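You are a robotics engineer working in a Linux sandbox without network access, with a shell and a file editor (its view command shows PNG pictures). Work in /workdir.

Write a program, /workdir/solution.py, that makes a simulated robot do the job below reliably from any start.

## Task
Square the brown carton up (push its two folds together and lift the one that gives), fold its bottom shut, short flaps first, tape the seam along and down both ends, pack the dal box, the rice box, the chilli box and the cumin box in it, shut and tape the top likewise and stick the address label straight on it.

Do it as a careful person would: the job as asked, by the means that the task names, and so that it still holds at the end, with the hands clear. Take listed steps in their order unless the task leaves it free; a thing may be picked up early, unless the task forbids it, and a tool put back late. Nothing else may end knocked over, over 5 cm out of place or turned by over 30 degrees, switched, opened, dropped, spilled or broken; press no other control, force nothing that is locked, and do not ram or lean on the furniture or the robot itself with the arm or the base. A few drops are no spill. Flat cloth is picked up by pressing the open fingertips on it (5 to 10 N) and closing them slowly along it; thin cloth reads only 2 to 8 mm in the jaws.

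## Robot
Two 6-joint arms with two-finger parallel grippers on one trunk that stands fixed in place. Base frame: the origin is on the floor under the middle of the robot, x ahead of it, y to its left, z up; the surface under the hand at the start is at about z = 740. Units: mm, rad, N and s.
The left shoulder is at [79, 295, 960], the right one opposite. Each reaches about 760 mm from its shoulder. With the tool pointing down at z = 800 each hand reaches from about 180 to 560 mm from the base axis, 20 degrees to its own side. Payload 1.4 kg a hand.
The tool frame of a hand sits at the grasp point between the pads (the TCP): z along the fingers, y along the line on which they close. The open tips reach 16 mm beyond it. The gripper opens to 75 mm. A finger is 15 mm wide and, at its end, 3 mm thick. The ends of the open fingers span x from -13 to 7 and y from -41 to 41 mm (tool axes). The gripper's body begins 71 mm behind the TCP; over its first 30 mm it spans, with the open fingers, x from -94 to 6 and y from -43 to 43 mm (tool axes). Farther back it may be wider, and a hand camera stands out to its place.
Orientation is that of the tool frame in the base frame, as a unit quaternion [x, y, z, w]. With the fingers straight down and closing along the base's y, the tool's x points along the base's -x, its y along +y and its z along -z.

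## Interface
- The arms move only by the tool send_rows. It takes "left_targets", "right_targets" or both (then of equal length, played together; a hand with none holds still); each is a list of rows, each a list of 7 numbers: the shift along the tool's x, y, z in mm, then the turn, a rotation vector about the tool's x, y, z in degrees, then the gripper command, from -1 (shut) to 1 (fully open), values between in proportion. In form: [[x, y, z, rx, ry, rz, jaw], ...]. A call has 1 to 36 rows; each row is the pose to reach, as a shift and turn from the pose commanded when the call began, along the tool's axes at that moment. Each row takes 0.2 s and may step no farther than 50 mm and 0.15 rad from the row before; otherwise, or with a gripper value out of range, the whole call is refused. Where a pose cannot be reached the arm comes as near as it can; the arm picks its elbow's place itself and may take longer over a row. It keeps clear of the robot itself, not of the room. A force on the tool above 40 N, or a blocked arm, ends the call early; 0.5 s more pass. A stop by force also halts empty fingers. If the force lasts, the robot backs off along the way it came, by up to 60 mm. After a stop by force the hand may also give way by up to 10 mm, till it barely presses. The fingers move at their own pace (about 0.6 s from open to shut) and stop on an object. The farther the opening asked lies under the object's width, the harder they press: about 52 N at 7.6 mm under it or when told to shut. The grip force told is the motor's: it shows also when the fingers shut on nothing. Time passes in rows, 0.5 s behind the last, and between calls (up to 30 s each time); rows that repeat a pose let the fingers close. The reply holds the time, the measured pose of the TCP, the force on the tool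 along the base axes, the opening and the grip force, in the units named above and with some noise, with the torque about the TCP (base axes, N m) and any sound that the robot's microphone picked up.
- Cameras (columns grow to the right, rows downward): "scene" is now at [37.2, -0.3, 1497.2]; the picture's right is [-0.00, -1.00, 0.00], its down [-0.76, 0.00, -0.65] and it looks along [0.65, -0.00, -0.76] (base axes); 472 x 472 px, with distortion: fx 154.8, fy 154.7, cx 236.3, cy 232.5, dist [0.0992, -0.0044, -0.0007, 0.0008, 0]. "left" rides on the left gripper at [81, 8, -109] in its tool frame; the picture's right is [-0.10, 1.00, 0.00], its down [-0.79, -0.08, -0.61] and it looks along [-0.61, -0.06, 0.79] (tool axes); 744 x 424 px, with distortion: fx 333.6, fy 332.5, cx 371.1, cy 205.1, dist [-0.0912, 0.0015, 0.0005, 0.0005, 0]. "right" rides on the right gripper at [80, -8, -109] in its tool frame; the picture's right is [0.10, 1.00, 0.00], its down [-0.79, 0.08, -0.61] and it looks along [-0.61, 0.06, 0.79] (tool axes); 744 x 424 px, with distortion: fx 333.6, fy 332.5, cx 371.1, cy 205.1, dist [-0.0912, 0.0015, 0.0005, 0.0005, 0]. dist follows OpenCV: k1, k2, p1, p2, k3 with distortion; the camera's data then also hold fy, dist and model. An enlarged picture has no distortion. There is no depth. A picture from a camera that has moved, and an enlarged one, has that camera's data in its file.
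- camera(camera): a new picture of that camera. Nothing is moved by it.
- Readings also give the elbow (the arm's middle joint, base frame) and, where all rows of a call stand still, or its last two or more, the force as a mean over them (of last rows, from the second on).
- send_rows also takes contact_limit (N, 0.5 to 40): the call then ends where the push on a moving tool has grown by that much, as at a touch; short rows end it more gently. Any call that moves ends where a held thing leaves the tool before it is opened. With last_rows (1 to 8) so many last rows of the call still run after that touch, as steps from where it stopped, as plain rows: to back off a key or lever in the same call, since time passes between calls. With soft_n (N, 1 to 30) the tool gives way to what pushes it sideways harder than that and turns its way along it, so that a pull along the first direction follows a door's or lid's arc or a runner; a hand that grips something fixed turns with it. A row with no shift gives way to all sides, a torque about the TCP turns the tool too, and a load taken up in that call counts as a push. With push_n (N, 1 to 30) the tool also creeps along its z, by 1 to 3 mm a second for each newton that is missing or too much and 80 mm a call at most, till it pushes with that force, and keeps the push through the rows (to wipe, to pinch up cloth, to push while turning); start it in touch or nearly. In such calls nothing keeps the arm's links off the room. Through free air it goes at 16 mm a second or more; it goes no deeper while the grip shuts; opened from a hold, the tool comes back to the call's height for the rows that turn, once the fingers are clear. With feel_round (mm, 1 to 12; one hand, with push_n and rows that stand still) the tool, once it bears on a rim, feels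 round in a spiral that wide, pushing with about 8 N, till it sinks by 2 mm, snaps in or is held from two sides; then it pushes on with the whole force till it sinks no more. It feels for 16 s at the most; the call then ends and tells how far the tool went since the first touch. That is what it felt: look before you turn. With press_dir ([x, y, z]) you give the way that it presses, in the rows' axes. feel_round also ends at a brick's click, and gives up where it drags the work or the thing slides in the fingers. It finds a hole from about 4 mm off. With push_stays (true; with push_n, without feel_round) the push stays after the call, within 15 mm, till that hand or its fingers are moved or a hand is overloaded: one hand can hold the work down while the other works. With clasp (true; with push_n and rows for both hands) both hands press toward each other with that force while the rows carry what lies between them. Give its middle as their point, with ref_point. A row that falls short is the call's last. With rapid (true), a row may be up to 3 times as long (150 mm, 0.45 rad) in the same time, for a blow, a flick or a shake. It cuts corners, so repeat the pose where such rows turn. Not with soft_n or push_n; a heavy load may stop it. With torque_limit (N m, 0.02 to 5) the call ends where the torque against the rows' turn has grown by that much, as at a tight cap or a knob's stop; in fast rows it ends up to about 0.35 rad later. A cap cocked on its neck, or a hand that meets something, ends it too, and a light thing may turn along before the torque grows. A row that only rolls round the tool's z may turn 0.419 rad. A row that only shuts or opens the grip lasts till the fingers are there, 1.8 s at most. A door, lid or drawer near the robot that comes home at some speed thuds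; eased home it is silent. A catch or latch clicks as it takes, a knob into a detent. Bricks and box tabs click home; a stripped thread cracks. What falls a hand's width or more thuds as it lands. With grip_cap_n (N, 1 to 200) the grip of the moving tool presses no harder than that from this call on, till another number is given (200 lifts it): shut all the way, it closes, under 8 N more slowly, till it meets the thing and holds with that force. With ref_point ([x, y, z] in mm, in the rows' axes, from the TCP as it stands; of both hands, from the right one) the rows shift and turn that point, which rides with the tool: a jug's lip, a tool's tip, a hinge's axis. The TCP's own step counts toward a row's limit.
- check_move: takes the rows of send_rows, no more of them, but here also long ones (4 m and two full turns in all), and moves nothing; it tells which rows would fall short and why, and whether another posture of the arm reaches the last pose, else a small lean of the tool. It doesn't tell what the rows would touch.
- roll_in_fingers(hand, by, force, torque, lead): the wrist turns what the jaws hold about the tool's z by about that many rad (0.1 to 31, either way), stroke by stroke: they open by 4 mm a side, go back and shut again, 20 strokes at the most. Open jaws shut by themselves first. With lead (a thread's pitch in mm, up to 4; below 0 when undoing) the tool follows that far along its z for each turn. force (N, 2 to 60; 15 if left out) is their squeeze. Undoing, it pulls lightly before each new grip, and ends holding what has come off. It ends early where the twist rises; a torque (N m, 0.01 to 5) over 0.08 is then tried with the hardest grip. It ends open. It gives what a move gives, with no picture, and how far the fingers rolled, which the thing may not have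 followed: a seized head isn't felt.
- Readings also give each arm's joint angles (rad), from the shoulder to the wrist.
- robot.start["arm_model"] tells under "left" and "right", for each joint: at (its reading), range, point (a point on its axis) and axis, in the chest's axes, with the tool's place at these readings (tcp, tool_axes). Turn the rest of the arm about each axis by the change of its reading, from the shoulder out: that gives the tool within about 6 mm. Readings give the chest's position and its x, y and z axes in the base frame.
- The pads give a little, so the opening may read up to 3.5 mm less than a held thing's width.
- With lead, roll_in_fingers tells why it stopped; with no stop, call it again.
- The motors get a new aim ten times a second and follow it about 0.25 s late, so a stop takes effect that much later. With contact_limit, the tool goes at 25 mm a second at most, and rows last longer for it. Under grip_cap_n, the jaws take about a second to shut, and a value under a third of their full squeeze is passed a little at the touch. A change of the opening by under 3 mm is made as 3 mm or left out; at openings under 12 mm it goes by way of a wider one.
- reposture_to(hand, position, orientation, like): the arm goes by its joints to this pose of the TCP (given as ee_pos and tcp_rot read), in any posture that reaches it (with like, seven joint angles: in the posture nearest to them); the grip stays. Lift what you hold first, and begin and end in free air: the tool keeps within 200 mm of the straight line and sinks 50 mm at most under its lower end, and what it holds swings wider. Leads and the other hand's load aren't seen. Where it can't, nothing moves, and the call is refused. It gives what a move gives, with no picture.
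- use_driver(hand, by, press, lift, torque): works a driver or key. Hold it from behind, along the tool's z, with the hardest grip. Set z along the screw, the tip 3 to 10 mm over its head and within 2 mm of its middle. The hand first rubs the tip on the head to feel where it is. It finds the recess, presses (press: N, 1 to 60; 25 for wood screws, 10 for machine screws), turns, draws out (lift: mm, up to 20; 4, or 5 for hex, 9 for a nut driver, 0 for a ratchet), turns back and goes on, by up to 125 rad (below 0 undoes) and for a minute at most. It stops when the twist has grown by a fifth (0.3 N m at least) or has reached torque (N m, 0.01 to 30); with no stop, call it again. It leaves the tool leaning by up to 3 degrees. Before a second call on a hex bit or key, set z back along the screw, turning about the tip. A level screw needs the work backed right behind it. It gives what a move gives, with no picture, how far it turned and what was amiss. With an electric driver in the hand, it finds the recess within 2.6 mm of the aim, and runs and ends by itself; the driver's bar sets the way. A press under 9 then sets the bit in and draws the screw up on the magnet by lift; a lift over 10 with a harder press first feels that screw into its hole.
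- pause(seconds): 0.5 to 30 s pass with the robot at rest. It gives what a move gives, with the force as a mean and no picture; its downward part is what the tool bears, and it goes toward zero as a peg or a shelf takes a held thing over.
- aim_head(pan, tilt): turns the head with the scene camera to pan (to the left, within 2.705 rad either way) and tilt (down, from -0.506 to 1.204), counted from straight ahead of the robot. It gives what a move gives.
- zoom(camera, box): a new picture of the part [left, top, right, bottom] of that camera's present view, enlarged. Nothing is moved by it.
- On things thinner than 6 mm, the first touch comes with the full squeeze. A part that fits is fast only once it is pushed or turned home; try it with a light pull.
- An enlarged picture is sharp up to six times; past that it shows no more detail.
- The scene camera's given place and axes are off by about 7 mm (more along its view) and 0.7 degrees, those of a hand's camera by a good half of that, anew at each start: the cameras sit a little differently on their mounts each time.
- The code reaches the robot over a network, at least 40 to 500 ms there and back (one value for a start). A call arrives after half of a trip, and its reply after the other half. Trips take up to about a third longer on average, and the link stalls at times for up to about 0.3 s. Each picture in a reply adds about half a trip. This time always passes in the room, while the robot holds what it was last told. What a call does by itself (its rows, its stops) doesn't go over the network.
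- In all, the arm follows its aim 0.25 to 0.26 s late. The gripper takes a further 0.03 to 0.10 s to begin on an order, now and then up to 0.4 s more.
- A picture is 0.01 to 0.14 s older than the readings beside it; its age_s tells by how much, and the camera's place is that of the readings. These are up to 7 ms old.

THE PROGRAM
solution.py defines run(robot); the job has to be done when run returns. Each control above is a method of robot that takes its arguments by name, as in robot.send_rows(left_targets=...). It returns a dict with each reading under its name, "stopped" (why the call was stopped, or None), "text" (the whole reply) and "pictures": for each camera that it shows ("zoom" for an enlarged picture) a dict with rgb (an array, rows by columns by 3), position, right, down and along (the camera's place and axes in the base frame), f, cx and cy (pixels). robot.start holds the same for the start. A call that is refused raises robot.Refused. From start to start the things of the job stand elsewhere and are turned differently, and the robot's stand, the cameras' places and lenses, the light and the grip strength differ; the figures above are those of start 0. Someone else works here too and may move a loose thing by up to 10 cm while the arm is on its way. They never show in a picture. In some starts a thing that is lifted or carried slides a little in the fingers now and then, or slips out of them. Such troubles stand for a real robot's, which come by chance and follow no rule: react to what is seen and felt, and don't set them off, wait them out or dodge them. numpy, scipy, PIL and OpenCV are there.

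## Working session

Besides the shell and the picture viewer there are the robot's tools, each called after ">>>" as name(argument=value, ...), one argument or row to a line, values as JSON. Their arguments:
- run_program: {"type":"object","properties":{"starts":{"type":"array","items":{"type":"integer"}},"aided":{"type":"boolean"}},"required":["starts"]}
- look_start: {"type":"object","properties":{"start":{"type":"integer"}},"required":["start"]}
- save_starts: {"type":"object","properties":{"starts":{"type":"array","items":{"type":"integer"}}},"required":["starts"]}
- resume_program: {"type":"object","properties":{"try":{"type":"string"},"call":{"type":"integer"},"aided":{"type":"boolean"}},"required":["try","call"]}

Start 0 reads:
time: 0.0
left_ee_pos: [331.7, 213.7, 979.7]
left_tcp_rot: [0.0, 1.0, -0.003, 0.0]
left_contact_force: [0.7, 0.2, -0.5]
left_wrist_torque: [0.0, -0.03, 0.0]
left_finger_gap: 74.9
left_grip_force: 0.0
left_joint angles: [0.264, 0.208, 0.0, 1.595, 1.335, 1.566, 0.265]
left_elbow: [132.0, 279.9, 1217.8]
right_ee_pos: [312.5, -116.0, 979.5]
right_tcp_rot: [0.001, 1.0, 0.003, -0.001]
right_contact_force: [0.3, 0.1, -0.5]
right_wrist_torque: [0.0, 0.05, 0.0]
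right_finger_gap: 74.9
right_grip_force: 0.0
right_joint angles: [0.553, 0.295, 0.0, 1.489, 1.358, 1.566, 0.555]
right_elbow: [142.0, -248.9, 1213.0]
chest position: [0.1, -0.0, 960.0]
chest axes: [[1.0, 0.0, 0.0], [0.0, 1.0, 0.0], [0.0, 0.0, 1.0]]
head pan, tilt: [-0.003, 0.857]
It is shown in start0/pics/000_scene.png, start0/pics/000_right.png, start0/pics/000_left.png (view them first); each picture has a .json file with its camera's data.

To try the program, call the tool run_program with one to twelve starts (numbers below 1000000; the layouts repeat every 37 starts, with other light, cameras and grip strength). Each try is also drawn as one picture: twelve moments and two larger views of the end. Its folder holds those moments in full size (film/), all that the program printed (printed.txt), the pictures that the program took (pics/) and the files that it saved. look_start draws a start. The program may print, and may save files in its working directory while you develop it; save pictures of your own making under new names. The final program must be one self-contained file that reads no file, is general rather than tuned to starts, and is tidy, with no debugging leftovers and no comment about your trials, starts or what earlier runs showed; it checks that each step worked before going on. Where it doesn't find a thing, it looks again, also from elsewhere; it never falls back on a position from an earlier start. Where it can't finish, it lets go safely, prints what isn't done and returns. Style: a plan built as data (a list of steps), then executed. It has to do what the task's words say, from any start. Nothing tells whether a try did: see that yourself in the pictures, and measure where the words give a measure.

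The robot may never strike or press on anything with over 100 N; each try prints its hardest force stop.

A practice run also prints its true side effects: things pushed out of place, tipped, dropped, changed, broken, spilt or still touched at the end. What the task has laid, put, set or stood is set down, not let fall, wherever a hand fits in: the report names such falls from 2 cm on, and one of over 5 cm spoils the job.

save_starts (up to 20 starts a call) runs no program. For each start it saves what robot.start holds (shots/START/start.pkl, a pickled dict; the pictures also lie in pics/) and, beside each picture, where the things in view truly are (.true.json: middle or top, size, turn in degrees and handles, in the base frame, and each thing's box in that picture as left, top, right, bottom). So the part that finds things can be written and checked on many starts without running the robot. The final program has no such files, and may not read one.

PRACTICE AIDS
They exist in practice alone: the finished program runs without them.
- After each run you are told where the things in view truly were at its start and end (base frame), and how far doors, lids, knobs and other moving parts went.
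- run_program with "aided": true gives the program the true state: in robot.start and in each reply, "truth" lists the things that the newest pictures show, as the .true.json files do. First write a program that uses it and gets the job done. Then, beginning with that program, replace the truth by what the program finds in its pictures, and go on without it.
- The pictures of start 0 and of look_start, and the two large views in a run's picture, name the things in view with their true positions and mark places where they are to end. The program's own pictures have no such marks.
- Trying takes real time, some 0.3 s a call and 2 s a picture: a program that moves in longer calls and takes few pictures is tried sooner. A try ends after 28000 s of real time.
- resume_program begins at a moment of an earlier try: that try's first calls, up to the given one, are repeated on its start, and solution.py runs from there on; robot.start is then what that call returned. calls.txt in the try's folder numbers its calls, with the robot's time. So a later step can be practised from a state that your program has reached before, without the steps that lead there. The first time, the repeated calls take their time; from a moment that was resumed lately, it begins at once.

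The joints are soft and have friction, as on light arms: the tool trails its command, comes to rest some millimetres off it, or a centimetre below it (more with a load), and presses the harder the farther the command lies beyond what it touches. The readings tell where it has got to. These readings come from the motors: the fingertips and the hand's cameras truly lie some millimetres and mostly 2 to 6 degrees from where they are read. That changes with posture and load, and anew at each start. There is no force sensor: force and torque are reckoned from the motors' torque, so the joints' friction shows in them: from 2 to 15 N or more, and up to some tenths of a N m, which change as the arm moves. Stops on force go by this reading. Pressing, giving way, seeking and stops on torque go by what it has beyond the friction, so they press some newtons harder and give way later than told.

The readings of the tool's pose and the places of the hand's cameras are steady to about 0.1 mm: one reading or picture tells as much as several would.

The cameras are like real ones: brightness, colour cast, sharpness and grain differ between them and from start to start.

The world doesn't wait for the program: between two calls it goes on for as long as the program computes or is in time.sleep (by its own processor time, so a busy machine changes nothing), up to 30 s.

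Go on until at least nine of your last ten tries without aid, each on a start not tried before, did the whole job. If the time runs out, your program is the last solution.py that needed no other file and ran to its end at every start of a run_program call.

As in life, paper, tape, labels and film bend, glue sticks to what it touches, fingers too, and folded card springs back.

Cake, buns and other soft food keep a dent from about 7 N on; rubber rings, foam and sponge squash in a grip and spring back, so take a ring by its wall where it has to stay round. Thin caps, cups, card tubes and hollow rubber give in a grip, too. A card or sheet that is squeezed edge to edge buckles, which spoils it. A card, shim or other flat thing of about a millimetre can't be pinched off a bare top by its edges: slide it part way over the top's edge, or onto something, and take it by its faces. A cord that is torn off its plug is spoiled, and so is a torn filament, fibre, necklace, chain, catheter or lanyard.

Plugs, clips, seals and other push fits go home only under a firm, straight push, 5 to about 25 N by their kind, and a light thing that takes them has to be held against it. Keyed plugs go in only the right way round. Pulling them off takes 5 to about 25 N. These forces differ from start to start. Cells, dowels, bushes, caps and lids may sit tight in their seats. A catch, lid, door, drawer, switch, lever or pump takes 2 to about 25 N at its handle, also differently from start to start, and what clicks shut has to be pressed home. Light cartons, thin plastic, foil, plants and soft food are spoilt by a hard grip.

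```bash
cd /workdir; ls -laR . | head -60; nproc; free -g; python3 -c "import numpy, scipy, cv2, PIL; print(numpy.__version__, scipy.__version__, cv2.__version__, PIL.__version__)"; cat start0/pics/*.json
```

```text
.:
total 16
drwxr-xr-x  4 agent agent 4096 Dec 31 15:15 .
drwxr-xr-x 22 root  root  4096 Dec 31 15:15 ..
drwxr-xr-x  2 agent agent 4096 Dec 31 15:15 pics
drwxr-xr-x  3 agent agent 4096 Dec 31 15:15 start0

./pics:
total 8
drwxr-xr-x 2 agent agent 4096 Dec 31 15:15 .
drwxr-xr-x 4 agent agent 4096 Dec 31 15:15 ..

./start0:
total 12
drwxr-xr-x 3 agent agent 4096 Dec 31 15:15 .
drwxr-xr-x 4 agent agent 4096 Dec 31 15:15 ..
drwxr-xr-x 2 agent agent 4096 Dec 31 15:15 pics

./start0/pics:
total 1064
drwxr-xr-x 2 agent agent   4096 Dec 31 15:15 .
drwxr-xr-x 3 agent agent   4096 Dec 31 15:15 ..
-rw-r--r-- 1 agent agent    274 Jan  1  1970 000_left.json
-rw-r--r-- 1 agent agent 365372 Jan  1  1970 000_left.png
-rw-r--r-- 1 agent agent    275 Jan  1  1970 000_right.json
-rw-r--r-- 1 agent agent 342112 Jan  1  1970 000_right.png
-rw-r--r-- 1 agent agent    271 Jan  1  1970 000_scene.json
-rw-r--r-- 1 agent agent 352742 Jan  1  1970 000_scene.png
2
               total        used        free      shared  buff/cache   available
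Mem:               3           0           3           0           0           3
Swap:              0           0           0
2.3.5 1.16.1 4.12.0 12.3.0
{"position": [251.6, 222.0, 1089.5], "right": [0.0958, 0.9954, -0.0062], "down": [0.786, -0.0718, 0.614], "along": [0.6107, -0.0638, -0.7893], "f": 333.6, "cx": 371.1, "cy": 205.1, "fy": 332.5, "dist": [-0.0912, 0.0015, 0.0005, 0.0005, 0], "model": "radial", "age_s": 0.045}{"position": [232.8, -124.5, 1088.7], "right": [-0.0977, 0.9952, 0.0047], "down": [0.7874, 0.0744, 0.6119], "along": [0.6087, 0.0634, -0.7909], "f": 333.6, "cx": 371.1, "cy": 205.1, "fy": 332.5, "dist": [-0.0912, 0.0015, 0.0005, 0.0005, 0], "model": "radial", "age_s": 0.039}{"position": [37.2, -0.3, 1497.2], "right": [-0.0029, -1.0, 0.0], "down": [-0.7563, 0.0022, -0.6542], "along": [0.6542, -0.0019, -0.7563], "f": 154.8, "cx": 236.3, "cy": 232.5, "fy": 154.7, "dist": [0.0992, -0.0044, -0.0007, 0.0008, 0], "model": "radial", "age_s": 0.041}
```

View /workdir/start0/pics/000_scene.png

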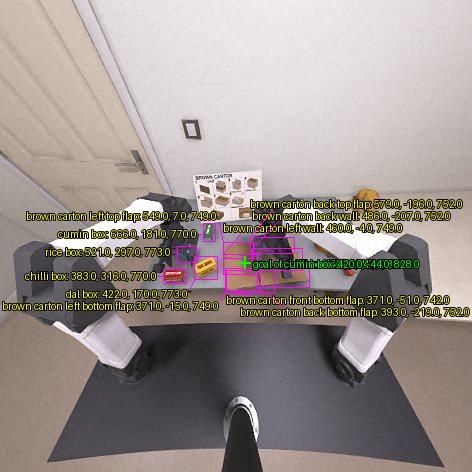

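View /workdir/start0/pics/000_right.png

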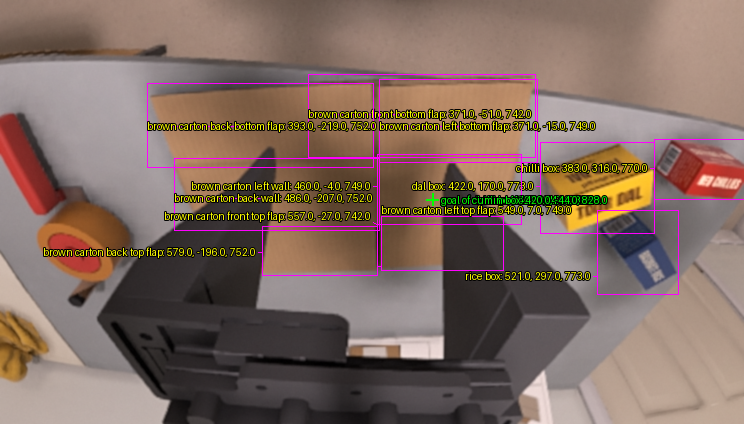

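View /workdir/start0/pics/000_left.png

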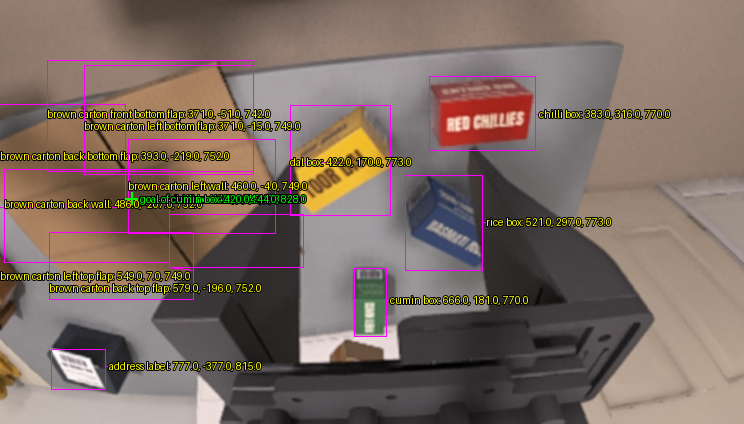

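>>> save_starts(
  starts=[0,1,2,3,4,5,6,7,8,9,10,11,12,13,14,15,16,17,18,19],
)

```text
shots/0: start.pkl, pics/000_scene.true.json, pics/000_right.true.json, pics/000_left.true.json
shots/1: start.pkl, pics/000_scene.true.json, pics/000_right.true.json, pics/000_left.true.json
shots/2: start.pkl, pics/000_scene.true.json, pics/000_right.true.json, pics/000_left.true.json
shots/3: start.pkl, pics/000_scene.true.json, pics/000_right.true.json, pics/000_left.true.json
shots/4: start.pkl, pics/000_scene.true.json, pics/000_right.true.json, pics/000_left.true.json
shots/5: start.pkl, pics/000_scene.true.json, pics/000_right.true.json, pics/000_left.true.json
shots/6: start.pkl, pics/000_scene.true.json, pics/000_right.true.json, pics/000_left.true.json
shots/7: start.pkl, pics/000_scene.true.json, pics/000_right.true.json, pics/000_left.true.json
shots/8: start.pkl, pics/000_scene.true.json, pics/000_right.true.json, pics/000_left.true.json
shots/9: start.pkl, pics/000_scene.true.json, pics/000_right.true.json, pics/000_left.true.json
shots/10: start.pkl, pics/000_scene.true.json, pics/000_right.true.json, pics/000_left.true.json
shots/11: start.pkl, pics/000_scene.true.json, pics/000_right.true.json, pics/000_left.true.json
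shots/12: start.pkl, pics/000_scene.true.json, pics/000_right.true.json, pics/000_left.true.json
shots/13: start.pkl, pics/000_scene.true.json, pics/000_right.true.json, pics/000_left.true.json
shots/14: start.pkl, pics/000_scene.true.json, pics/000_right.true.json, pics/000_left.true.json
shots/15: start.pkl, pics/000_scene.true.json, pics/000_right.true.json, pics/000_left.true.json
shots/16: start.pkl, pics/000_scene.true.json, pics/000_right.true.json, pics/000_left.true.json
shots/17: start.pkl, pics/000_scene.true.json, pics/000_right.true.json, pics/000_left.true.json
shots/18: start.pkl, pics/000_scene.true.json, pics/000_right.true.json, pics/000_left.true.json
shots/19: start.pkl, pics/000_scene.true.json, pics/000_right.true.json, pics/000_left.true.json
```

>>> look_start(
  start=1,
)

```text
time: 0.0
left_ee_pos: [305.0, 132.9, 980.9]
left_tcp_rot: [0.001, 1.0, -0.003, -0.001]
left_contact_force: [-0.7, 0.6, -0.3]
left_wrist_torque: [0.02, 0.0, 0.02]
left_finger_gap: 75.1
left_grip_force: 0.1
left_joint angles: [0.52, 0.234, 0.0, 1.559, 1.346, 1.564, 0.518]
left_elbow: [129.9, 259.9, 1217.0]
right_ee_pos: [264.3, -69.0, 979.9]
right_tcp_rot: [-0.001, 1.0, -0.003, 0.001]
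right_contact_force: [0.3, 0.1, -0.4]
right_wrist_torque: [-0.01, -0.02, 0.01]
right_finger_gap: 75.1
right_grip_force: 0.0
right_joint angles: [0.752, 0.258, 0.0, 1.532, 1.354, 1.576, 0.749]
right_elbow: [124.0, -240.1, 1214.8]
chest position: [-0.1, -0.0, 959.9]
chest axes: [[1.0, 0.0, 0.0], [0.0, 1.0, 0.0], [0.0, 0.0, 1.0]]
head pan, tilt: [0.099, 0.956]
pictures: runs/002_start1/pics/000_scene.png, runs/002_start1/pics/000_right.png, runs/002_start1/pics/000_left.png
```

```bash
cd /workdir; ls shots/0 shots/0/pics; python3 -c "
import json
for c in ['scene','right','left']:
    d=json.load(open('shots/0/pics/000_%s.true.json'%c))
    print(c)
    print(json.dumps(d)[:6000])
"; python3 -c "
import pickle
d=pickle.load(open('shots/0/start.pkl','rb'))
for k,v in d.items():
    if k=='pictures': 
        for c in v: print(c,{kk:(vv if kk!='rgb' else vv.shape) for kk,vv in v[c].items()})
    else: print(k,repr(v))
"
```

```text
shots/0:
pics
start.pkl

shots/0/pics:
000_left.json
000_left.png
000_left.true.json
000_right.json
000_right.png
000_right.true.json
000_scene.json
000_scene.png
000_scene.true.json
scene
{"time_s": 0.0, "things": [{"name": "dal box", "centre": [422.0, 170.0, 773.0], "size": [100.0, 50.0, 66.0], "yaw": 120.0, "tilt": 0, "foot_top_z": [740.0, 806.0], "box": [194, 256, 217, 279]}, {"name": "brown carton inside", "top": [420.0, -44.0, 828.0], "size": [228.0, 158.0], "yaw": -83.0}, {"name": "rice box", "centre": [521.0, 297.0, 773.0], "size": [100.0, 50.0, 66.0], "yaw": 52.0, "tilt": 0, "foot_top_z": [740.0, 806.0], "box": [177, 246, 196, 262]}, {"name": "chilli box", "centre": [383.0, 316.0, 770.0], "size": [85.0, 45.0, 60.0], "yaw": 91.0, "tilt": 0, "foot_top_z": [740.0, 800.0], "box": [163, 269, 186, 283]}, {"name": "cumin box", "centre": [666.0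, 181.0, 770.0], "size": [85.0, 45.0, 60.0], "yaw": -6.0, "tilt": 0, "foot_top_z": [740.0, 800.0], "box": [203, 223, 215, 241]}, {"name": "address label", "centre": [777.0, -377.0, 815.0], "size": [76.0, 114.0, 0.0], "yaw": -111.0, "tilt": 0, "foot_top_z": [814.0, 816.0]}, {"name": "brown carton front bottom flap", "centre": [371.0, -51.0, 742.0], "handles": [[332.0, -16.0, 742.0]], "moves": "turns", "axis": [-0.13, 0.99, 0.0], "pivot": [414.0, -45.0, 742.0], "now": 0.0, "shut_open": [90.0, 0.0], "box": [226, 270, 274, 292]}, {"name": "brown carton left bottom flap", "centre": [371.0, -15.0, 749.0], "handles": [[340.0, -47.0, 750.0]], "moves": "turns", "axis": [0.13, -0.99, 0.03], "pivot": [414.0, -10.0, 749.0], "now": 0.0, "shut_open": [90.0, 0.0], "box": [225, 268, 260, 290]}, {"name": "brown carton back bottom flap", "centre": [393.0, -219.0, 752.0], "handles": [[363.0, -262.0, 752.0]], "moves": "turns", "axis": [0.13, -0.99, 0.0], "pivot": [435.0, -214.0, 752.0], "now": 0.0, "shut_open": [90.0, 0.0], "box": [257, 264, 309, 287]}, {"name": "brown carton left wall", "centre": [460.0, -4.0, 749.0], "moves": "turns", "axis": [-0.99, -0.13, 0.0], "pivot": [471.0, -88.0, 750.0], "now": 2.0, "shut_open": [90.0, 0.0], "box": [223, 254, 257, 274]}, {"name": "brown carton back wall", "centre": [486.0, -207.0, 752.0], "moves": "turns", "axis": [-0.99, -0.13, 0.0], "pivot": [501.0, -326.0, 750.0], "now": 178.0, "shut_open": [90.0, 0.0], "box": [252, 248, 302, 270]}, {"name": "brown carton front top flap", "centre": [557.0, -27.0, 742.0], "handles": [[592.0, -23.0, 742.0]], "moves": "turns", "axis": [0.13, -0.99, 0.0], "pivot": [515.0, -32.0, 742.0], "now": 0.0, "shut_open": [90.0, 0.0]}, {"name": "brown carton left top flap", "centre": [549.0, 7.0, 749.0], "handles": [[584.0, 12.0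, 749.0]], "moves": "turns", "axis": [-0.13, 0.99, -0.03], "pivot": [506.0, 2.0, 749.0], "now": 0.0, "shut_open": [90.0, 0.0], "box": [223, 242, 253, 258]}, {"name": "brown carton back top flap", "centre": [579.0, -196.0, 752.0], "handles": [[613.0, -191.0, 752.0]], "moves": "turns", "axis": [-0.13, 0.99, 0.0], "pivot": [536.0, -201.0, 752.0], "now": 0.0, "shut_open": [90.0, 0.0], "box": [250, 237, 294, 253]}]}
right
{"time_s": 0.0, "things": [{"name": "dal box", "centre": [422.0, 170.0, 773.0], "size": [100.0, 50.0, 66.0], "yaw": 120.0, "tilt": 0, "foot_top_z": [740.0, 806.0], "box": [540, 142, 654, 233]}, {"name": "brown carton inside", "top": [420.0, -44.0, 828.0], "size": [228.0, 158.0], "yaw": -83.0}, {"name": "rice box", "centre": [521.0, 297.0, 773.0], "size": [100.0, 50.0, 66.0], "yaw": 52.0, "tilt": 0, "foot_top_z": [740.0, 806.0], "box": [597, 210, 678, 294]}, {"name": "chilli box", "centre": [383.0, 316.0, 770.0], "size": [85.0, 45.0, 60.0], "yaw": 91.0, "tilt": 0, "foot_top_z": [740.0, 800.0], "box": [654, 139, 752, 199]}, {"name": "cumin box", "centre": [666.0, 181.0, 770.0], "size": [85.0, 45.0, 60.0], "yaw": -6.0, "tilt": 0, "foot_top_z": [740.0, 800.0]}, {"name": "address label", "centre": [777.0, -377.0, 815.0], "size": [76.0, 114.0, 0.0], "yaw": -111.0, "tilt": 0, "foot_top_z": [814.0, 816.0]}, {"name": "brown carton front bottom flap", "centre": [371.0, -51.0, 742.0], "handles": [[332.0, -16.0, 742.0]], "moves": "turns", "axis": [-0.13, 0.99, 0.0], "pivot": [414.0, -45.0, 742.0], "now": 0.0, "shut_open": [90.0, 0.0], "box": [308, 74, 535, 157]}, {"name": "brown carton left bottom flap", "centre": [371.0, -15.0, 749.0], "handles": [[340.0, -47.0, 750.0]], "moves": "turns", "axis": [0.13, -0.99, 0.03], "pivot": [414.0, -10.0, 749.0], "now": 0.0, "shut_open":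 [90.0, 0.0], "box": [379, 79, 537, 162]}, {"name": "brown carton back bottom flap", "centre": [393.0, -219.0, 752.0], "handles": [[363.0, -262.0, 752.0]], "moves": "turns", "axis": [0.13, -0.99, 0.0], "pivot": [435.0, -214.0, 752.0], "now": 0.0, "shut_open": [90.0, 0.0], "box": [147, 83, 373, 167]}, {"name": "brown carton left wall", "centre": [460.0, -4.0, 749.0], "moves": "turns", "axis": [-0.99, -0.13, 0.0], "pivot": [471.0, -88.0, 750.0], "now": 2.0, "shut_open": [90.0, 0.0], "box": [377, 154, 521, 224]}, {"name": "brown carton back wall", "centre": [486.0, -207.0, 752.0], "moves": "turns", "axis": [-0.99, -0.13, 0.0], "pivot": [501.0, -326.0, 750.0], "now": 178.0, "shut_open": [90.0, 0.0], "box": [174, 158, 379, 230]}, {"name": "brown carton front top flap", "centre": [557.0, -27.0, 742.0], "handles": [[592.0, -23.0, 742.0]], "moves": "turns", "axis": [0.13, -0.99, 0.0], "pivot": [515.0, -32.0, 742.0], "now": 0.0, "shut_open": [90.0, 0.0], "box": [377, 224, 381, 266]}, {"name": "brown carton left top flap", "centre": [549.0, 7.0, 749.0], "handles": [[584.0, 12.0, 749.0]], "moves": "turns", "axis": [-0.13, 0.99, -0.03], "pivot": [506.0, 2.0, 749.0], "now": 0.0, "shut_open": [90.0, 0.0], "box": [381, 216, 503, 270]}, {"name": "brown carton back top flap", "centre": [579.0, -196.0, 752.0], "handles": [[613.0, -191.0, 752.0]], "moves": "turns", "axis": [-0.13, 0.99, 0.0], "pivot": [536.0, -201.0, 752.0], "now": 0.0, "shut_open": [90.0, 0.0], "box": [262, 226, 377, 275]}]}
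left
{"time_s": 0.0, "things": [{"name": "dal box", "centre": [422.0, 170.0, 773.0], "size": [100.0, 50.0, 66.0], "yaw": 120.0, "tilt": 0, "foot_top_z": [740.0, 806.0], "box": [290, 105, 390, 215]}, {"name": "brown carton inside", "top": [420.0, -44.0, 828.0], "size": [228.0, 158.0], "yaw": -83.0}, {"name": "rice box", "centre": [521.0, 297.0, 773.0], "size": [100.0, 50.0, 66.0], "yaw": 52.0, "tilt": 0, "foot_top_z": [740.0, 806.0], "box": [405, 175, 482, 270]}, {"name": "chilli box", "centre": [383.0, 316.0, 770.0], "size": [85.0, 45.0, 60.0], "yaw": 91.0, "tilt": 0, "foot_top_z": [740.0, 800.0], "box": [429, 76, 535, 150]}, {"name": "cumin box", "centre": [666.0, 181.0, 770.0], "size": [85.0, 45.0, 60.0], "yaw": -6.0, "tilt": 0, "foot_top_z": [740.0, 800.0], "box": [354, 268, 386, 336]}, {"name": "address label", "centre": [777.0, -377.0, 815.0], "size": [76.0, 114.0, 0.0], "yaw": -111.0, "tilt": 0, "foot_top_z": [814.0, 816.0], "box": [51, 349, 105, 389]}, {"name": "brown carton front bottom flap", "centre": [371.0, -51.0, 742.0], "handles": [[332.0, -16.0, 742.0]], "moves": "turns", "axis": [-0.13, 0.99, 0.0], "pivot": [414.0, -45.0, 742.0], "now": 0.0, "shut_open": [90.0, 0.0], "box": [47, 60, 253, 171]}, {"name": "brown carton left bottom flap", "centre": [371.0, -15.0, 749.0], "handles": [[340.0, -47.0, 750.0]], "moves": "turns", "axis": [0.13, -0.99, 0.03], "pivot": [414.0, -10.0, 749.0], "now": 0.0, "shut_open": [90.0, 0.0], "box": [84, 65, 253, 174]}, {"name": "brown carton back bottom flap", "centre": [393.0, -219.0, 752.0], "handles": [[363.0, -262.0, 752.0]], "moves": "turns", "axis": [0.13, -0.99, 0.0], "pivot": [435.0, -214.0, 752.0], "now": 0.0, "shut_open": [90.0, 0.0], "box": [-31, 104, 125, 207]}, {"name": "brown carton left wall", "centre": [460.0, -4.0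, 749.0], "moves": "turns", "axis": [-0.99, -0.13, 0.0], "pivot": [471.0, -88.0, 750.0], "now": 2.0, "shut_open": [90.0, 0.0], "box": [128, 139, 275, 233]}, {"name": "brown carton back wall", "centre": [486.0, -207.0, 752.0], "moves": "turns", "axis": [-0.99, -0.13, 0.0], "pivot": [501.0, -326.0, 750.0], "now": 178.0, "shut_open": [90.0, 0.0], "box": [4, 169, 169, 262]}, {"name": "brown carton front top flap", "centre": [557.0, -27.0, 742.0], "handles": [[592.0, -23.0, 742.0]], "moves": "turns", "axis": [0.13, -0.99, 0.0], "pivot": [515.0, -32.0, 742.0], "now": 0.0, "shut_open": [90.0, 0.0]}, {"name": "brown carton left top flap", "centre": [549.0, 7.0, 749.0], "handles": [[584.0, 12.0, 749.0]], "moves": "turns", "axis": [-0.13, 0.99, -0.03], "pivot": [506.0, 2.0, 749.0], "now": 0.0, "shut_open": [90.0, 0.0], "box": [169, 214, 303, 267]}, {"name": "brown carton back top flap", "centre": [579.0, -196.0, 752.0], "handles": [[613.0, -191.0, 752.0]], "moves": "turns", "axis": [-0.13, 0.99, 0.0], "pivot": [536.0, -201.0, 752.0], "now": 0.0, "shut_open": [90.0, 0.0], "box": [49, 232, 193, 299]}]}
stopped None
text 'time: 0.0\nleft_ee_pos: [331.7, 213.7, 979.7]\nleft_tcp_rot: [0.0, 1.0, -0.003, 0.0]\nleft_contact_force: [0.7, 0.2, -0.5]\nleft_wrist_torque: [0.0, -0.03, 0.0]\nleft_finger_gap: 74.9\nleft_grip_force: 0.0\nleft_joint angles: [0.264, 0.208, 0.0, 1.595, 1.335, 1.566, 0.265]\nleft_elbow: [132.0, 279.9, 1217.8]\nright_ee_pos: [312.5, -116.0, 979.5]\nright_tcp_rot: [0.001, 1.0, 0.003, -0.001]\nright_contact_force: [0.3, 0.1, -0.5]\nright_wrist_torque: [0.0, 0.05, 0.0]\nright_finger_gap: 74.9\nright_grip_force: 0.0\nright_joint angles: [0.553, 0.295, 0.0, 1.489, 1.358, 1.566, 0.555]\nright_elbow: [142.0, -248.9, 1213.0]\nchest position: [0.1, -0.0, 960.0]\nchest axes: [[1.0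, 0.0, 0.0], [0.0, 1.0, 0.0], [0.0, 0.0, 1.0]]\nhead pan, tilt: [-0.003, 0.857]'
time 0.0
left_ee_pos [331.7, 213.7, 979.7]
left_tcp_rot [0.0, 1.0, -0.003, 0.0]
left_contact_force [0.7, 0.2, -0.5]
left_wrist_torque [0.0, -0.03, 0.0]
left_finger_gap 74.9
left_grip_force 0.0
left_joint angles [0.264, 0.208, 0.0, 1.595, 1.335, 1.566, 0.265]
left_elbow [132.0, 279.9, 1217.8]
right_ee_pos [312.5, -116.0, 979.5]
right_tcp_rot [0.001, 1.0, 0.003, -0.001]
right_contact_force [0.3, 0.1, -0.5]
right_wrist_torque [0.0, 0.05, 0.0]
right_finger_gap 74.9
right_grip_force 0.0
right_joint angles [0.553, 0.295, 0.0, 1.489, 1.358, 1.566, 0.555]
right_elbow [142.0, -248.9, 1213.0]
chest position [0.1, -0.0, 960.0]
chest axes [[1.0, 0.0, 0.0], [0.0, 1.0, 0.0], [0.0, 0.0, 1.0]]
head pan, tilt [-0.003, 0.857]
scene {'position': array([ 3.7200e+01, -3.0000e-01,  1.4972e+03]), 'right': array([-0.0029, -1.    ,  0.    ]), 'down': array([-0.7563,  0.0022, -0.6542]), 'along': array([ 0.6542, -0.0019, -0.7563]), 'f': 154.8, 'cx': 236.3, 'cy': 232.5, 'fy': 154.7, 'dist': array([ 0.0992, -0.0044, -0.0007,  0.0008,  0.    ]), 'model': 'radial', 'age_s': 0.041, 'rgb': (472, 472, 3)}
right {'position': array([ 232.8, -124.5, 1088.7]), 'right': array([-0.0977,  0.9952,  0.0047]), 'down': array([0.7874, 0.0744, 0.6119]), 'along': array([ 0.6087,  0.0634, -0.7909]), 'f': 333.6, 'cx': 371.1, 'cy': 205.1, 'fy': 332.5, 'dist': array([-0.0912,  0.0015,  0.0005,  0.0005,  0.    ]), 'model': 'radial', 'age_s': 0.039, 'rgb': (424, 744, 3)}
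left {'position': array([ 251.6,  222. , 1089.5]), 'right': array([ 0.0958,  0.9954, -0.0062]), 'down': array([ 0.786 , -0.0718,  0.614 ]), 'along': array([ 0.6107, -0.0638, -0.7893]), 'f': 333.6, 'cx': 371.1, 'cy': 205.1, 'fy': 332.5, 'dist': array([-0.0912,  0.0015,  0.0005,  0.0005,  0.    ]), 'model': 'radial', 'age_s': 0.045, 'rgb': (424, 744, 3)}
arm_model {'left': {'at': [0.26407, 0.20839, 0.0, 1.59541, 1.33535, 1.56521, 0.26477], 'range': [[-2.58309, 3.01942], [-1.53589, 2.05949], [0.0, 0.0], [0.03491, 3.05433], [-1.53589, 1.53589], [0.03491, 3.10669], [-2.05949, 2.05949]], 'point': [[60.0, 300.0, -40.9], [79.3, 294.8, 0.0], [79.3, 294.8, 0.0], [132.0, 280.5, 258.3], [375.5, 214.6, 260.1], [413.8, 204.3, 186.2], [375.7, 214.4, 150.8]], 'axis': [[0.0, 0.0, -1.0], [0.2611, 0.9653, 0.0], [0.0, 0.0, 0.0], [0.2611, 0.9653, 0.0], [0.2611, 0.9653, 0.0], [0.9653, -0.2611, 0.0023], [-0.0007, 0.0059, 1.0]], 'slides': [False, False, False, False, False, False, False], 'tcp': [331.8, 213.6, 19.7], 'tool_axes': [[-1.0, -0.0007, -0.0007], [-0.0007, 1.0, -0.0059], [0.0007, -0.0059, -1.0]]}, 'right': {'at': [0.55344, 0.29514, 0.0, 1.48807, 1.35717, 1.56591, 0.55449], 'range': [[-2.58309, 3.01942], [-1.53589, 2.05949], [0.0, 0.0], [0.03491, 3.05433], [-1.53589, 1.53589], [0.03491, 3.10669], [-2.05949, 2.05949]], 'point': [[60.0, -300.0, -40.9], [77.0, -289.5, 0.0], [77.0, -289.5, 0.0], [142.3, -249.1, 252.6], [356.8, -116.6, 259.6], [390.5, -95.8, 185.7], [356.8, -116.4, 150.3]], 'axis': [[0.0, 0.0, 1.0], [-0.5257, 0.8507, 0.0], [0.0, 0.0, 0.0], [-0.5257, 0.8507, 0.0], [-0.5257, 0.8507, 0.0], [-0.8507, -0.5257, -0.0013], [-0.0014, 0.0048, -1.0]], 'slides': [False, False, False, False, False, False, False], 'tcp': [312.7, -115.7, 19.4], 'tool_axes': [[-1.0, 0.001, 0.0014], [0.001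, 1.0, 0.0048], [-0.0014, 0.0048, -1.0]]}}
```

View /workdir/runs/002_start1/pics/000_scene.png

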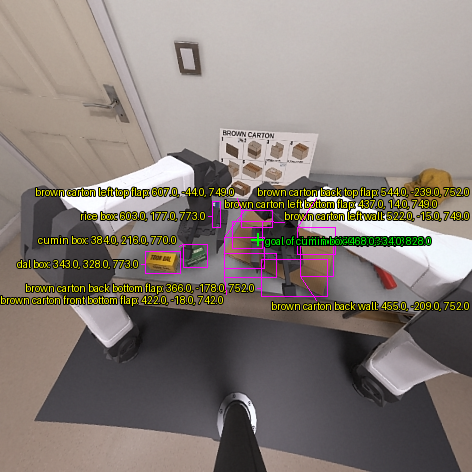

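```bash
cd /workdir; cat > tools_list.py <<'E'
import json,pickle,glob,sys
for s in sorted(int(p.split('/')[1]) for p in glob.glob('shots/*')):
    th={}
    for c in ['scene','right','left']:
        for t in json.load(open('shots/%d/pics/000_%s.true.json'%(s,c)))['things']: th[t['name']]=t
    d=pickle.load(open('shots/%d/start.pkl'%s,'rb'))
    print('---',s,d['left_ee_pos'],d['right_ee_pos'],d['head pan, tilt'],d['pictures']['scene']['f'],d['pictures']['scene']['rgb'].shape,d['pictures']['left']['f'])
    for n,t in th.items():
        if 'flap' in n or 'wall' in n: continue
        print('  ',n,t.get('centre',t.get('top')),t.get('size'),t.get('yaw'),t.get('tilt'))
E
python3 tools_list.py
```

```text
--- 0 [331.7, 213.7, 979.7] [312.5, -116.0, 979.5] [-0.003, 0.857] 154.8 (472, 472, 3) 333.6
   dal box [422.0, 170.0, 773.0] [100.0, 50.0, 66.0] 120.0 0
   brown carton inside [420.0, -44.0, 828.0] [228.0, 158.0] -83.0 None
   rice box [521.0, 297.0, 773.0] [100.0, 50.0, 66.0] 52.0 0
   chilli box [383.0, 316.0, 770.0] [85.0, 45.0, 60.0] 91.0 0
   cumin box [666.0, 181.0, 770.0] [85.0, 45.0, 60.0] -6.0 0
   address label [777.0, -377.0, 815.0] [76.0, 114.0, 0.0] -111.0 0
--- 1 [305.0, 132.9, 980.9] [264.3, -69.0, 979.9] [0.099, 0.956] 199.4 (472, 472, 3) 333.6
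   dal box [343.0, 328.0, 773.0] [100.0, 50.0, 66.0] -91.0 0
   brown carton inside [468.0, -34.0, 828.0] [228.0, 158.0] -109.0 None
   rice box [603.0, 177.0, 773.0] [100.0, 50.0, 66.0] -172.0 0
   chilli box [718.0, 269.0, 770.0] [85.0, 45.0, 60.0] -42.0 0
   cumin box [384.0, 216.0, 770.0] [85.0, 45.0, 60.0] 122.0 0
   address label [687.0, -345.0, 815.0] [76.0, 114.0, 0.0] -90.0 0
--- 2 [200.4, 518.7, 998.7] [271.2, -29.5, 979.4] [0.244, 0.918] 177.0 (472, 472, 3) 333.6
   dal box [361.0, 283.0, 773.0] [100.0, 50.0, 66.0] -167.0 0
   brown carton inside [430.0, 87.0, 828.0] [228.0, 158.0] -106.0 None
   rice box [462.0, 479.0, 773.0] [100.0, 50.0, 66.0] 159.0 0
   chilli box [503.0, 288.0, 770.0] [85.0, 45.0, 60.0] 29.0 0
   cumin box [644.0, 369.0, 770.0] [85.0, 45.0, 60.0] -101.0 0
   address label [793.0, -231.0, 815.0] [76.0, 114.0, 0.0] -127.0 0
   red tape gun [500.0, -304.0, 769.0] [307.0, 125.0, 58.0] 6.0 0
--- 3 [290.6, 165.2, 979.7] [315.6, -109.7, 979.4] [0.08, 1.038] 155.9 (472, 472, 3) 333.6
   dal box [305.0, 189.0, 773.0] [100.0, 50.0, 66.0] -86.0 0
   brown carton inside [407.0, -42.0, 828.0] [228.0, 158.0] -100.0 None
   rice box [339.0, 346.0, 773.0] [100.0, 50.0, 66.0] -19.0 0
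   chilli box [411.0, 143.0, 770.0] [85.0, 45.0, 60.0] 146.0 0
   cumin box [564.0, 138.0, 770.0] [85.0, 45.0, 60.0] -87.0 0
   address label [615.0, -417.0, 815.0] [76.0, 114.0, 0.0] -117.0 0
--- 4 [252.0, 475.8, 980.1] [263.7, -71.1, 980.4] [0.03, 1.045] 185.2 (472, 472, 3) 333.6
   brown carton [496.0, -58.0, 742.0] [240.0, 101.0, 4.0] -101.0 0
   dal box [520.0, 314.0, 773.0] [100.0, 50.0, 66.0] 164.0 0
   brown carton inside [452.0, -50.0, 828.0] [228.0, 158.0] -101.0 None
   rice box [281.0, 186.0, 773.0] [100.0, 50.0, 66.0] -150.0 0
   chilli box [656.0, 209.0, 770.0] [85.0, 45.0, 60.0] -24.0 0
   cumin box [503.0, 174.0, 770.0] [85.0, 45.0, 60.0] -120.0 0
   address label [665.0, -396.0, 815.0] [76.0, 114.0, 0.0] -101.0 0
--- 5 [325.7, 222.5, 1009.6] [267.8, -50.3, 980.5] [-0.003, 1.04] 183.0 (472, 472, 3) 333.6
   dal box [279.0, 251.0, 773.0] [100.0, 50.0, 66.0] -76.0 0
   brown carton inside [418.0, 26.0, 828.0] [228.0, 158.0] -99.0 None
   rice box [393.0, 304.0, 773.0] [100.0, 50.0, 66.0] -169.0 0
   chilli box [511.0, 314.0, 770.0] [85.0, 45.0, 60.0] 66.0 0
   cumin box [621.0, 180.0, 770.0] [85.0, 45.0, 60.0] -53.0 0
   address label [637.0, -395.0, 815.0] [76.0, 114.0, 0.0] -90.0 0
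--- 6 [241.8, 486.3, 1001.4] [310.9, -120.1, 979.3] [0.038, 1.143] 206.8 (472, 472, 3) 333.6
   dal box [335.0, 308.0, 773.0] [100.0, 50.0, 66.0] -173.0 0
   brown carton inside [437.0, -35.0, 828.0] [228.0, 158.0] -90.0 None
   rice box [403.0, 170.0, 773.0] [100.0, 50.0, 66.0] -34.0 0
   chilli box [552.0, 283.0, 770.0] [85.0, 45.0, 60.0] -113.0 0
   cumin box [654.0, 306.0, 770.0] [85.0, 45.0, 60.0] 78.0 0
   address label [687.0, -395.0, 815.0] [76.0, 114.0, 0.0] -90.0 0
--- 7 [287.4, 168.7, 1030.6] [310.2, -121.4, 979.6] [-0.026, 1.031] 162.6 (472, 472, 3) 333.6
   dal box [325.0, 212.0, 773.0] [100.0, 50.0, 66.0] 136.0 0
   brown carton inside [411.0, -1.0, 828.0] [228.0, 158.0] -85.0 None
   rice box [560.0, 304.0, 773.0] [100.0, 50.0, 66.0] 102.0 0
   chilli box [635.0, 34.0, 770.0] [85.0, 45.0, 60.0] -93.0 0
   cumin box [468.0, 210.0, 770.0] [85.0, 45.0, 60.0] 0.0 0
   address label [659.0, -411.0, 815.0] [76.0, 114.0, 0.0] -89.0 0
   red tape gun [436.0, -494.0, 769.0] [307.0, 125.0, 58.0] 12.0 0
--- 8 [308.7, 126.9, 1005.5] [267.8, -58.8, 1006.8] [0.024, 1.03] 176.9 (472, 472, 3) 333.6
   dal box [301.0, 288.0, 773.0] [100.0, 50.0, 66.0] 130.0 0
   brown carton inside [387.0, -68.0, 828.0] [228.0, 158.0] -110.0 None
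   rice box [463.0, 294.0, 773.0] [100.0, 50.0, 66.0] 166.0 0
   chilli box [427.0, 196.0, 770.0] [85.0, 45.0, 60.0] -178.0 0
   cumin box [611.0, 290.0, 770.0] [85.0, 45.0, 60.0] 94.0 0
   address label [668.0, -422.0, 815.0] [76.0, 114.0, 0.0] -106.0 0
--- 9 [250.2, 482.2, 978.8] [308.3, -126.0, 979.7] [0.003, 1.03] 181.1 (472, 472, 3) 333.6
   dal box [346.0, 324.0, 773.0] [100.0, 50.0, 66.0] -54.0 0
   brown carton inside [489.0, -52.0, 828.0] [228.0, 158.0] -110.0 None
   rice box [503.0, 227.0, 773.0] [100.0, 50.0, 66.0] 103.0 0
   chilli box [574.0, 116.0, 770.0] [85.0, 45.0, 60.0] -179.0 0
   cumin box [598.0, 319.0, 770.0] [85.0, 45.0, 60.0] 107.0 0
   address label [731.0, -377.0, 815.0] [76.0, 114.0, 0.0] -86.0 0
   red tape gun [481.0, -462.0, 769.0] [307.0, 125.0, 58.0] -1.0 0
--- 10 [287.3, 429.2, 978.5] [295.6, -157.1, 1019.8] [-0.117, 1.072] 219.6 (472, 472, 3) 333.6
   brown carton [391.0, -161.0, 742.0] [240.0, 101.0, 4.0] -90.0 0
   dal box [274.0, 102.0, 773.0] [100.0, 50.0, 66.0] -129.0 0
   brown carton inside [347.0, -161.0, 828.0] [228.0, 158.0] -90.0 None
   rice box [467.0, 220.0, 773.0] [100.0, 50.0, 66.0] 117.0 0
   chilli box [407.0, 43.0, 770.0] [85.0, 45.0, 60.0] 74.0 0
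   cumin box [557.0, 116.0, 770.0] [85.0, 45.0, 60.0] 97.0 0
   address label [606.0, -483.0, 815.0] [76.0, 114.0, 0.0] -98.0 0
--- 11 [192.2, 524.9, 1027.0] [272.5, 14.8, 979.5] [0.25, 1.002] 230.7 (472, 472, 3) 333.6
   brown carton [382.0, 115.0, 742.0] [240.0, 101.0, 4.0] -90.0 0
   dal box [279.0, 425.0, 773.0] [100.0, 50.0, 66.0] -20.0 0
   brown carton inside [337.0, 115.0, 828.0] [228.0, 158.0] -90.0 None
   rice box [567.0, 187.0, 773.0] [100.0, 50.0, 66.0] -68.0 0
   chilli box [505.0, 316.0, 770.0] [85.0, 45.0, 60.0] -74.0 0
   cumin box [583.0, 342.0, 770.0] [85.0, 45.0, 60.0] 98.0 0
   address label [587.0, -245.0, 815.0] [76.0, 114.0, 0.0] -90.0 0
   red tape gun [391.0, -361.0, 769.0] [307.0, 125.0, 58.0] 10.0 0
--- 12 [321.7, 228.1, 1021.3] [264.2, -66.8, 979.2] [0.007, 1.03] 213.7 (472, 472, 3) 333.6
   brown carton [379.0, -32.0, 742.0] [240.0, 101.0, 4.0] -85.0 0
   dal box [372.0, 301.0, 773.0] [100.0, 50.0, 66.0] 47.0 0
   brown carton inside [335.0, -36.0, 828.0] [228.0, 158.0] -85.0 None
   rice box [541.0, 344.0, 773.0] [100.0, 50.0, 66.0] 143.0 0
   chilli box [516.0, 163.0, 770.0] [85.0, 45.0, 60.0] 87.0 0
   cumin box [664.0, 269.0, 770.0] [85.0, 45.0, 60.0] -35.0 0
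   address label [658.0, -371.0, 815.0] [76.0, 114.0, 0.0] -91.0 0
--- 13 [312.4, 115.1, 979.9] [333.7, -210.3, 979.5] [-0.099, 1.068] 222.1 (472, 472, 3) 333.6
   brown carton [325.0, -120.0, 742.0] [240.0, 101.0, 4.0] -84.0 0
   dal box [245.0, 145.0, 773.0] [100.0, 50.0, 66.0] -52.0 0
   brown carton inside [281.0, -124.0, 828.0] [228.0, 158.0] -84.0 None
   rice box [417.0, 166.0, 773.0] [100.0, 50.0, 66.0] -124.0 0
   chilli box [527.0, 24.0, 770.0] [85.0, 45.0, 60.0] -130.0 0
   cumin box [512.0, 305.0, 770.0] [85.0, 45.0, 60.0] -153.0 0
   address label [612.0, -475.0, 815.0] [76.0, 114.0, 0.0] -94.0 0
   red tape gun [383.0, -585.0, 769.0] [307.0, 125.0, 58.0] 3.0 0
--- 14 [276.0, 189.1, 1012.2] [268.9, -44.0, 979.3] [0.009, 1.033] 208.4 (472, 472, 3) 333.6
   brown carton [358.0, 38.0, 742.0] [240.0, 101.0, 4.0] -65.0 0
   dal box [290.0, 228.0, 773.0] [100.0, 50.0, 66.0] -170.0 0
   brown carton inside [317.0, 19.0, 828.0] [228.0, 158.0] -65.0 None
   rice box [460.0, 296.0, 773.0] [100.0, 50.0, 66.0] 19.0 0
   chilli box [627.0, 94.0, 770.0] [85.0, 45.0, 60.0] -13.0 0
   cumin box [638.0, 249.0, 770.0] [85.0, 45.0, 60.0] -118.0 0
   address label [689.0, -373.0, 815.0] [76.0, 114.0, 0.0] -74.0 0
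--- 15 [349.2, 306.6, 979.3] [272.6, -6.3, 979.1] [0.262, 0.949] 172.6 (472, 472, 3) 333.6
   dal box [427.0, 452.0, 773.0] [100.0, 50.0, 66.0] -58.0 0
   brown carton inside [422.0, 110.0, 828.0] [228.0, 158.0] -97.0 None
   rice box [607.0, 303.0, 773.0] [100.0, 50.0, 66.0] 112.0 0
   chilli box [427.0, 333.0, 770.0] [85.0, 45.0, 60.0] -61.0 0
   cumin box [582.0, 441.0, 770.0] [85.0, 45.0, 60.0] 34.0 0
   address label [652.0, -219.0, 815.0] [76.0, 114.0, 0.0] -98.0 0
   red tape gun [428.0, -274.0, 769.0] [307.0, 125.0, 58.0] 14.0 0
--- 16 [325.8, 337.6, 980.5] [270.9, -27.1, 980.1] [0.178, 0.82] 218.7 (472, 472, 3) 333.6
   dal box [372.0, 427.0, 773.0] [100.0, 50.0, 66.0] 86.0 0
   brown carton inside [401.0, 131.0, 828.0] [228.0, 158.0] -102.0 None
   rice box [542.0, 328.0, 773.0] [100.0, 50.0, 66.0] 105.0 0
   chilli box [669.0, 252.0, 770.0] [85.0, 45.0, 60.0] -30.0 0
   cumin box [648.0, 404.0, 770.0] [85.0, 45.0, 60.0] -69.0 0
   address label [752.0, -316.0, 815.0] [76.0, 114.0, 0.0] -53.0 0
   red tape gun [477.0, -354.0, 769.0] [307.0, 125.0, 58.0] 3.0 0
--- 17 [179.6, 530.1, 1007.1] [272.6, 3.7, 979.9] [0.293, 0.848] 180.0 (472, 472, 3) 333.6
   dal box [352.0, 357.0, 773.0] [100.0, 50.0, 66.0] 149.0 0
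   brown carton inside [457.0, 147.0, 828.0] [228.0, 158.0] -117.0 None
   rice box [372.0, 510.0, 773.0] [100.0, 50.0, 66.0] 170.0 0
   chilli box [477.0, 361.0, 770.0] [85.0, 45.0, 60.0] 113.0 0
   cumin box [631.0, 359.0, 770.0] [85.0, 45.0, 60.0] -28.0 0
   address label [674.0, -233.0, 815.0] [76.0, 114.0, 0.0] -88.0 0
--- 18 [213.8, 511.3, 979.6] [271.6, -19.9, 980.2] [0.079, 0.791] 160.9 (472, 472, 3) 333.6
   brown carton [408.0, 61.0, 742.0] [240.0, 101.0, 4.0] -87.0 0
   dal box [427.0, 249.0, 773.0] [100.0, 50.0, 66.0] -174.0 0
   brown carton inside [364.0, 59.0, 828.0] [228.0, 158.0] -87.0 None
   rice box [649.0, 213.0, 773.0] [100.0, 50.0, 66.0] -96.0 0
   chilli box [471.0, 382.0, 770.0] [85.0, 45.0, 60.0] 121.0 0
   cumin box [594.0, 399.0, 770.0] [85.0, 45.0, 60.0] 55.0 0
   address label [765.0, -303.0, 815.0] [76.0, 114.0, 0.0] -96.0 0
--- 19 [333.5, 213.2, 979.6] [262.3, -76.4, 979.2] [0.077, 0.972] 201.2 (472, 472, 3) 333.6
   brown carton [399.0, -44.0, 742.0] [240.0, 101.0, 4.0] -89.0 0
   dal box [542.0, 183.0, 773.0] [100.0, 50.0, 66.0] 64.0 0
   brown carton inside [354.0, -44.0, 828.0] [228.0, 158.0] -89.0 None
   rice box [439.0, 307.0, 773.0] [100.0, 50.0, 66.0] -74.0 0
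   chilli box [420.0, 195.0, 770.0] [85.0, 45.0, 60.0] 172.0 0
   cumin box [598.0, 400.0, 770.0] [85.0, 45.0, 60.0] 137.0 0
   address label [761.0, -380.0, 815.0] [76.0, 114.0, 0.0] -112.0 0
```

>>> save_starts(
  starts=[20,21,22,23,24,25,26,27,28,29,30,31,32,33,34,35,36],
)

```text
shots/20: start.pkl, pics/000_scene.true.json, pics/000_right.true.json, pics/000_left.true.json
shots/21: start.pkl, pics/000_scene.true.json, pics/000_right.true.json, pics/000_left.true.json
shots/22: start.pkl, pics/000_scene.true.json, pics/000_right.true.json, pics/000_left.true.json
shots/23: start.pkl, pics/000_scene.true.json, pics/000_right.true.json, pics/000_left.true.json
shots/24: start.pkl, pics/000_scene.true.json, pics/000_right.true.json, pics/000_left.true.json
shots/25: start.pkl, pics/000_scene.true.json, pics/000_right.true.json, pics/000_left.true.json
shots/26: start.pkl, pics/000_scene.true.json, pics/000_right.true.json, pics/000_left.true.json
shots/27: start.pkl, pics/000_scene.true.json, pics/000_right.true.json, pics/000_left.true.json
shots/28: start.pkl, pics/000_scene.true.json, pics/000_right.true.json, pics/000_left.true.json
shots/29: start.pkl, pics/000_scene.true.json, pics/000_right.true.json, pics/000_left.true.json
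shots/30: start.pkl, pics/000_scene.true.json, pics/000_right.true.json, pics/000_left.true.json
shots/31: start.pkl, pics/000_scene.true.json, pics/000_right.true.json, pics/000_left.true.json
shots/32: start.pkl, pics/000_scene.true.json, pics/000_right.true.json, pics/000_left.true.json
shots/33: start.pkl, pics/000_scene.true.json, pics/000_right.true.json, pics/000_left.true.json
shots/34: start.pkl, pics/000_scene.true.json, pics/000_right.true.json, pics/000_left.true.json
shots/35: start.pkl, pics/000_scene.true.json, pics/000_right.true.json, pics/000_left.true.json
shots/36: start.pkl, pics/000_scene.true.json, pics/000_right.true.json, pics/000_left.true.json
```

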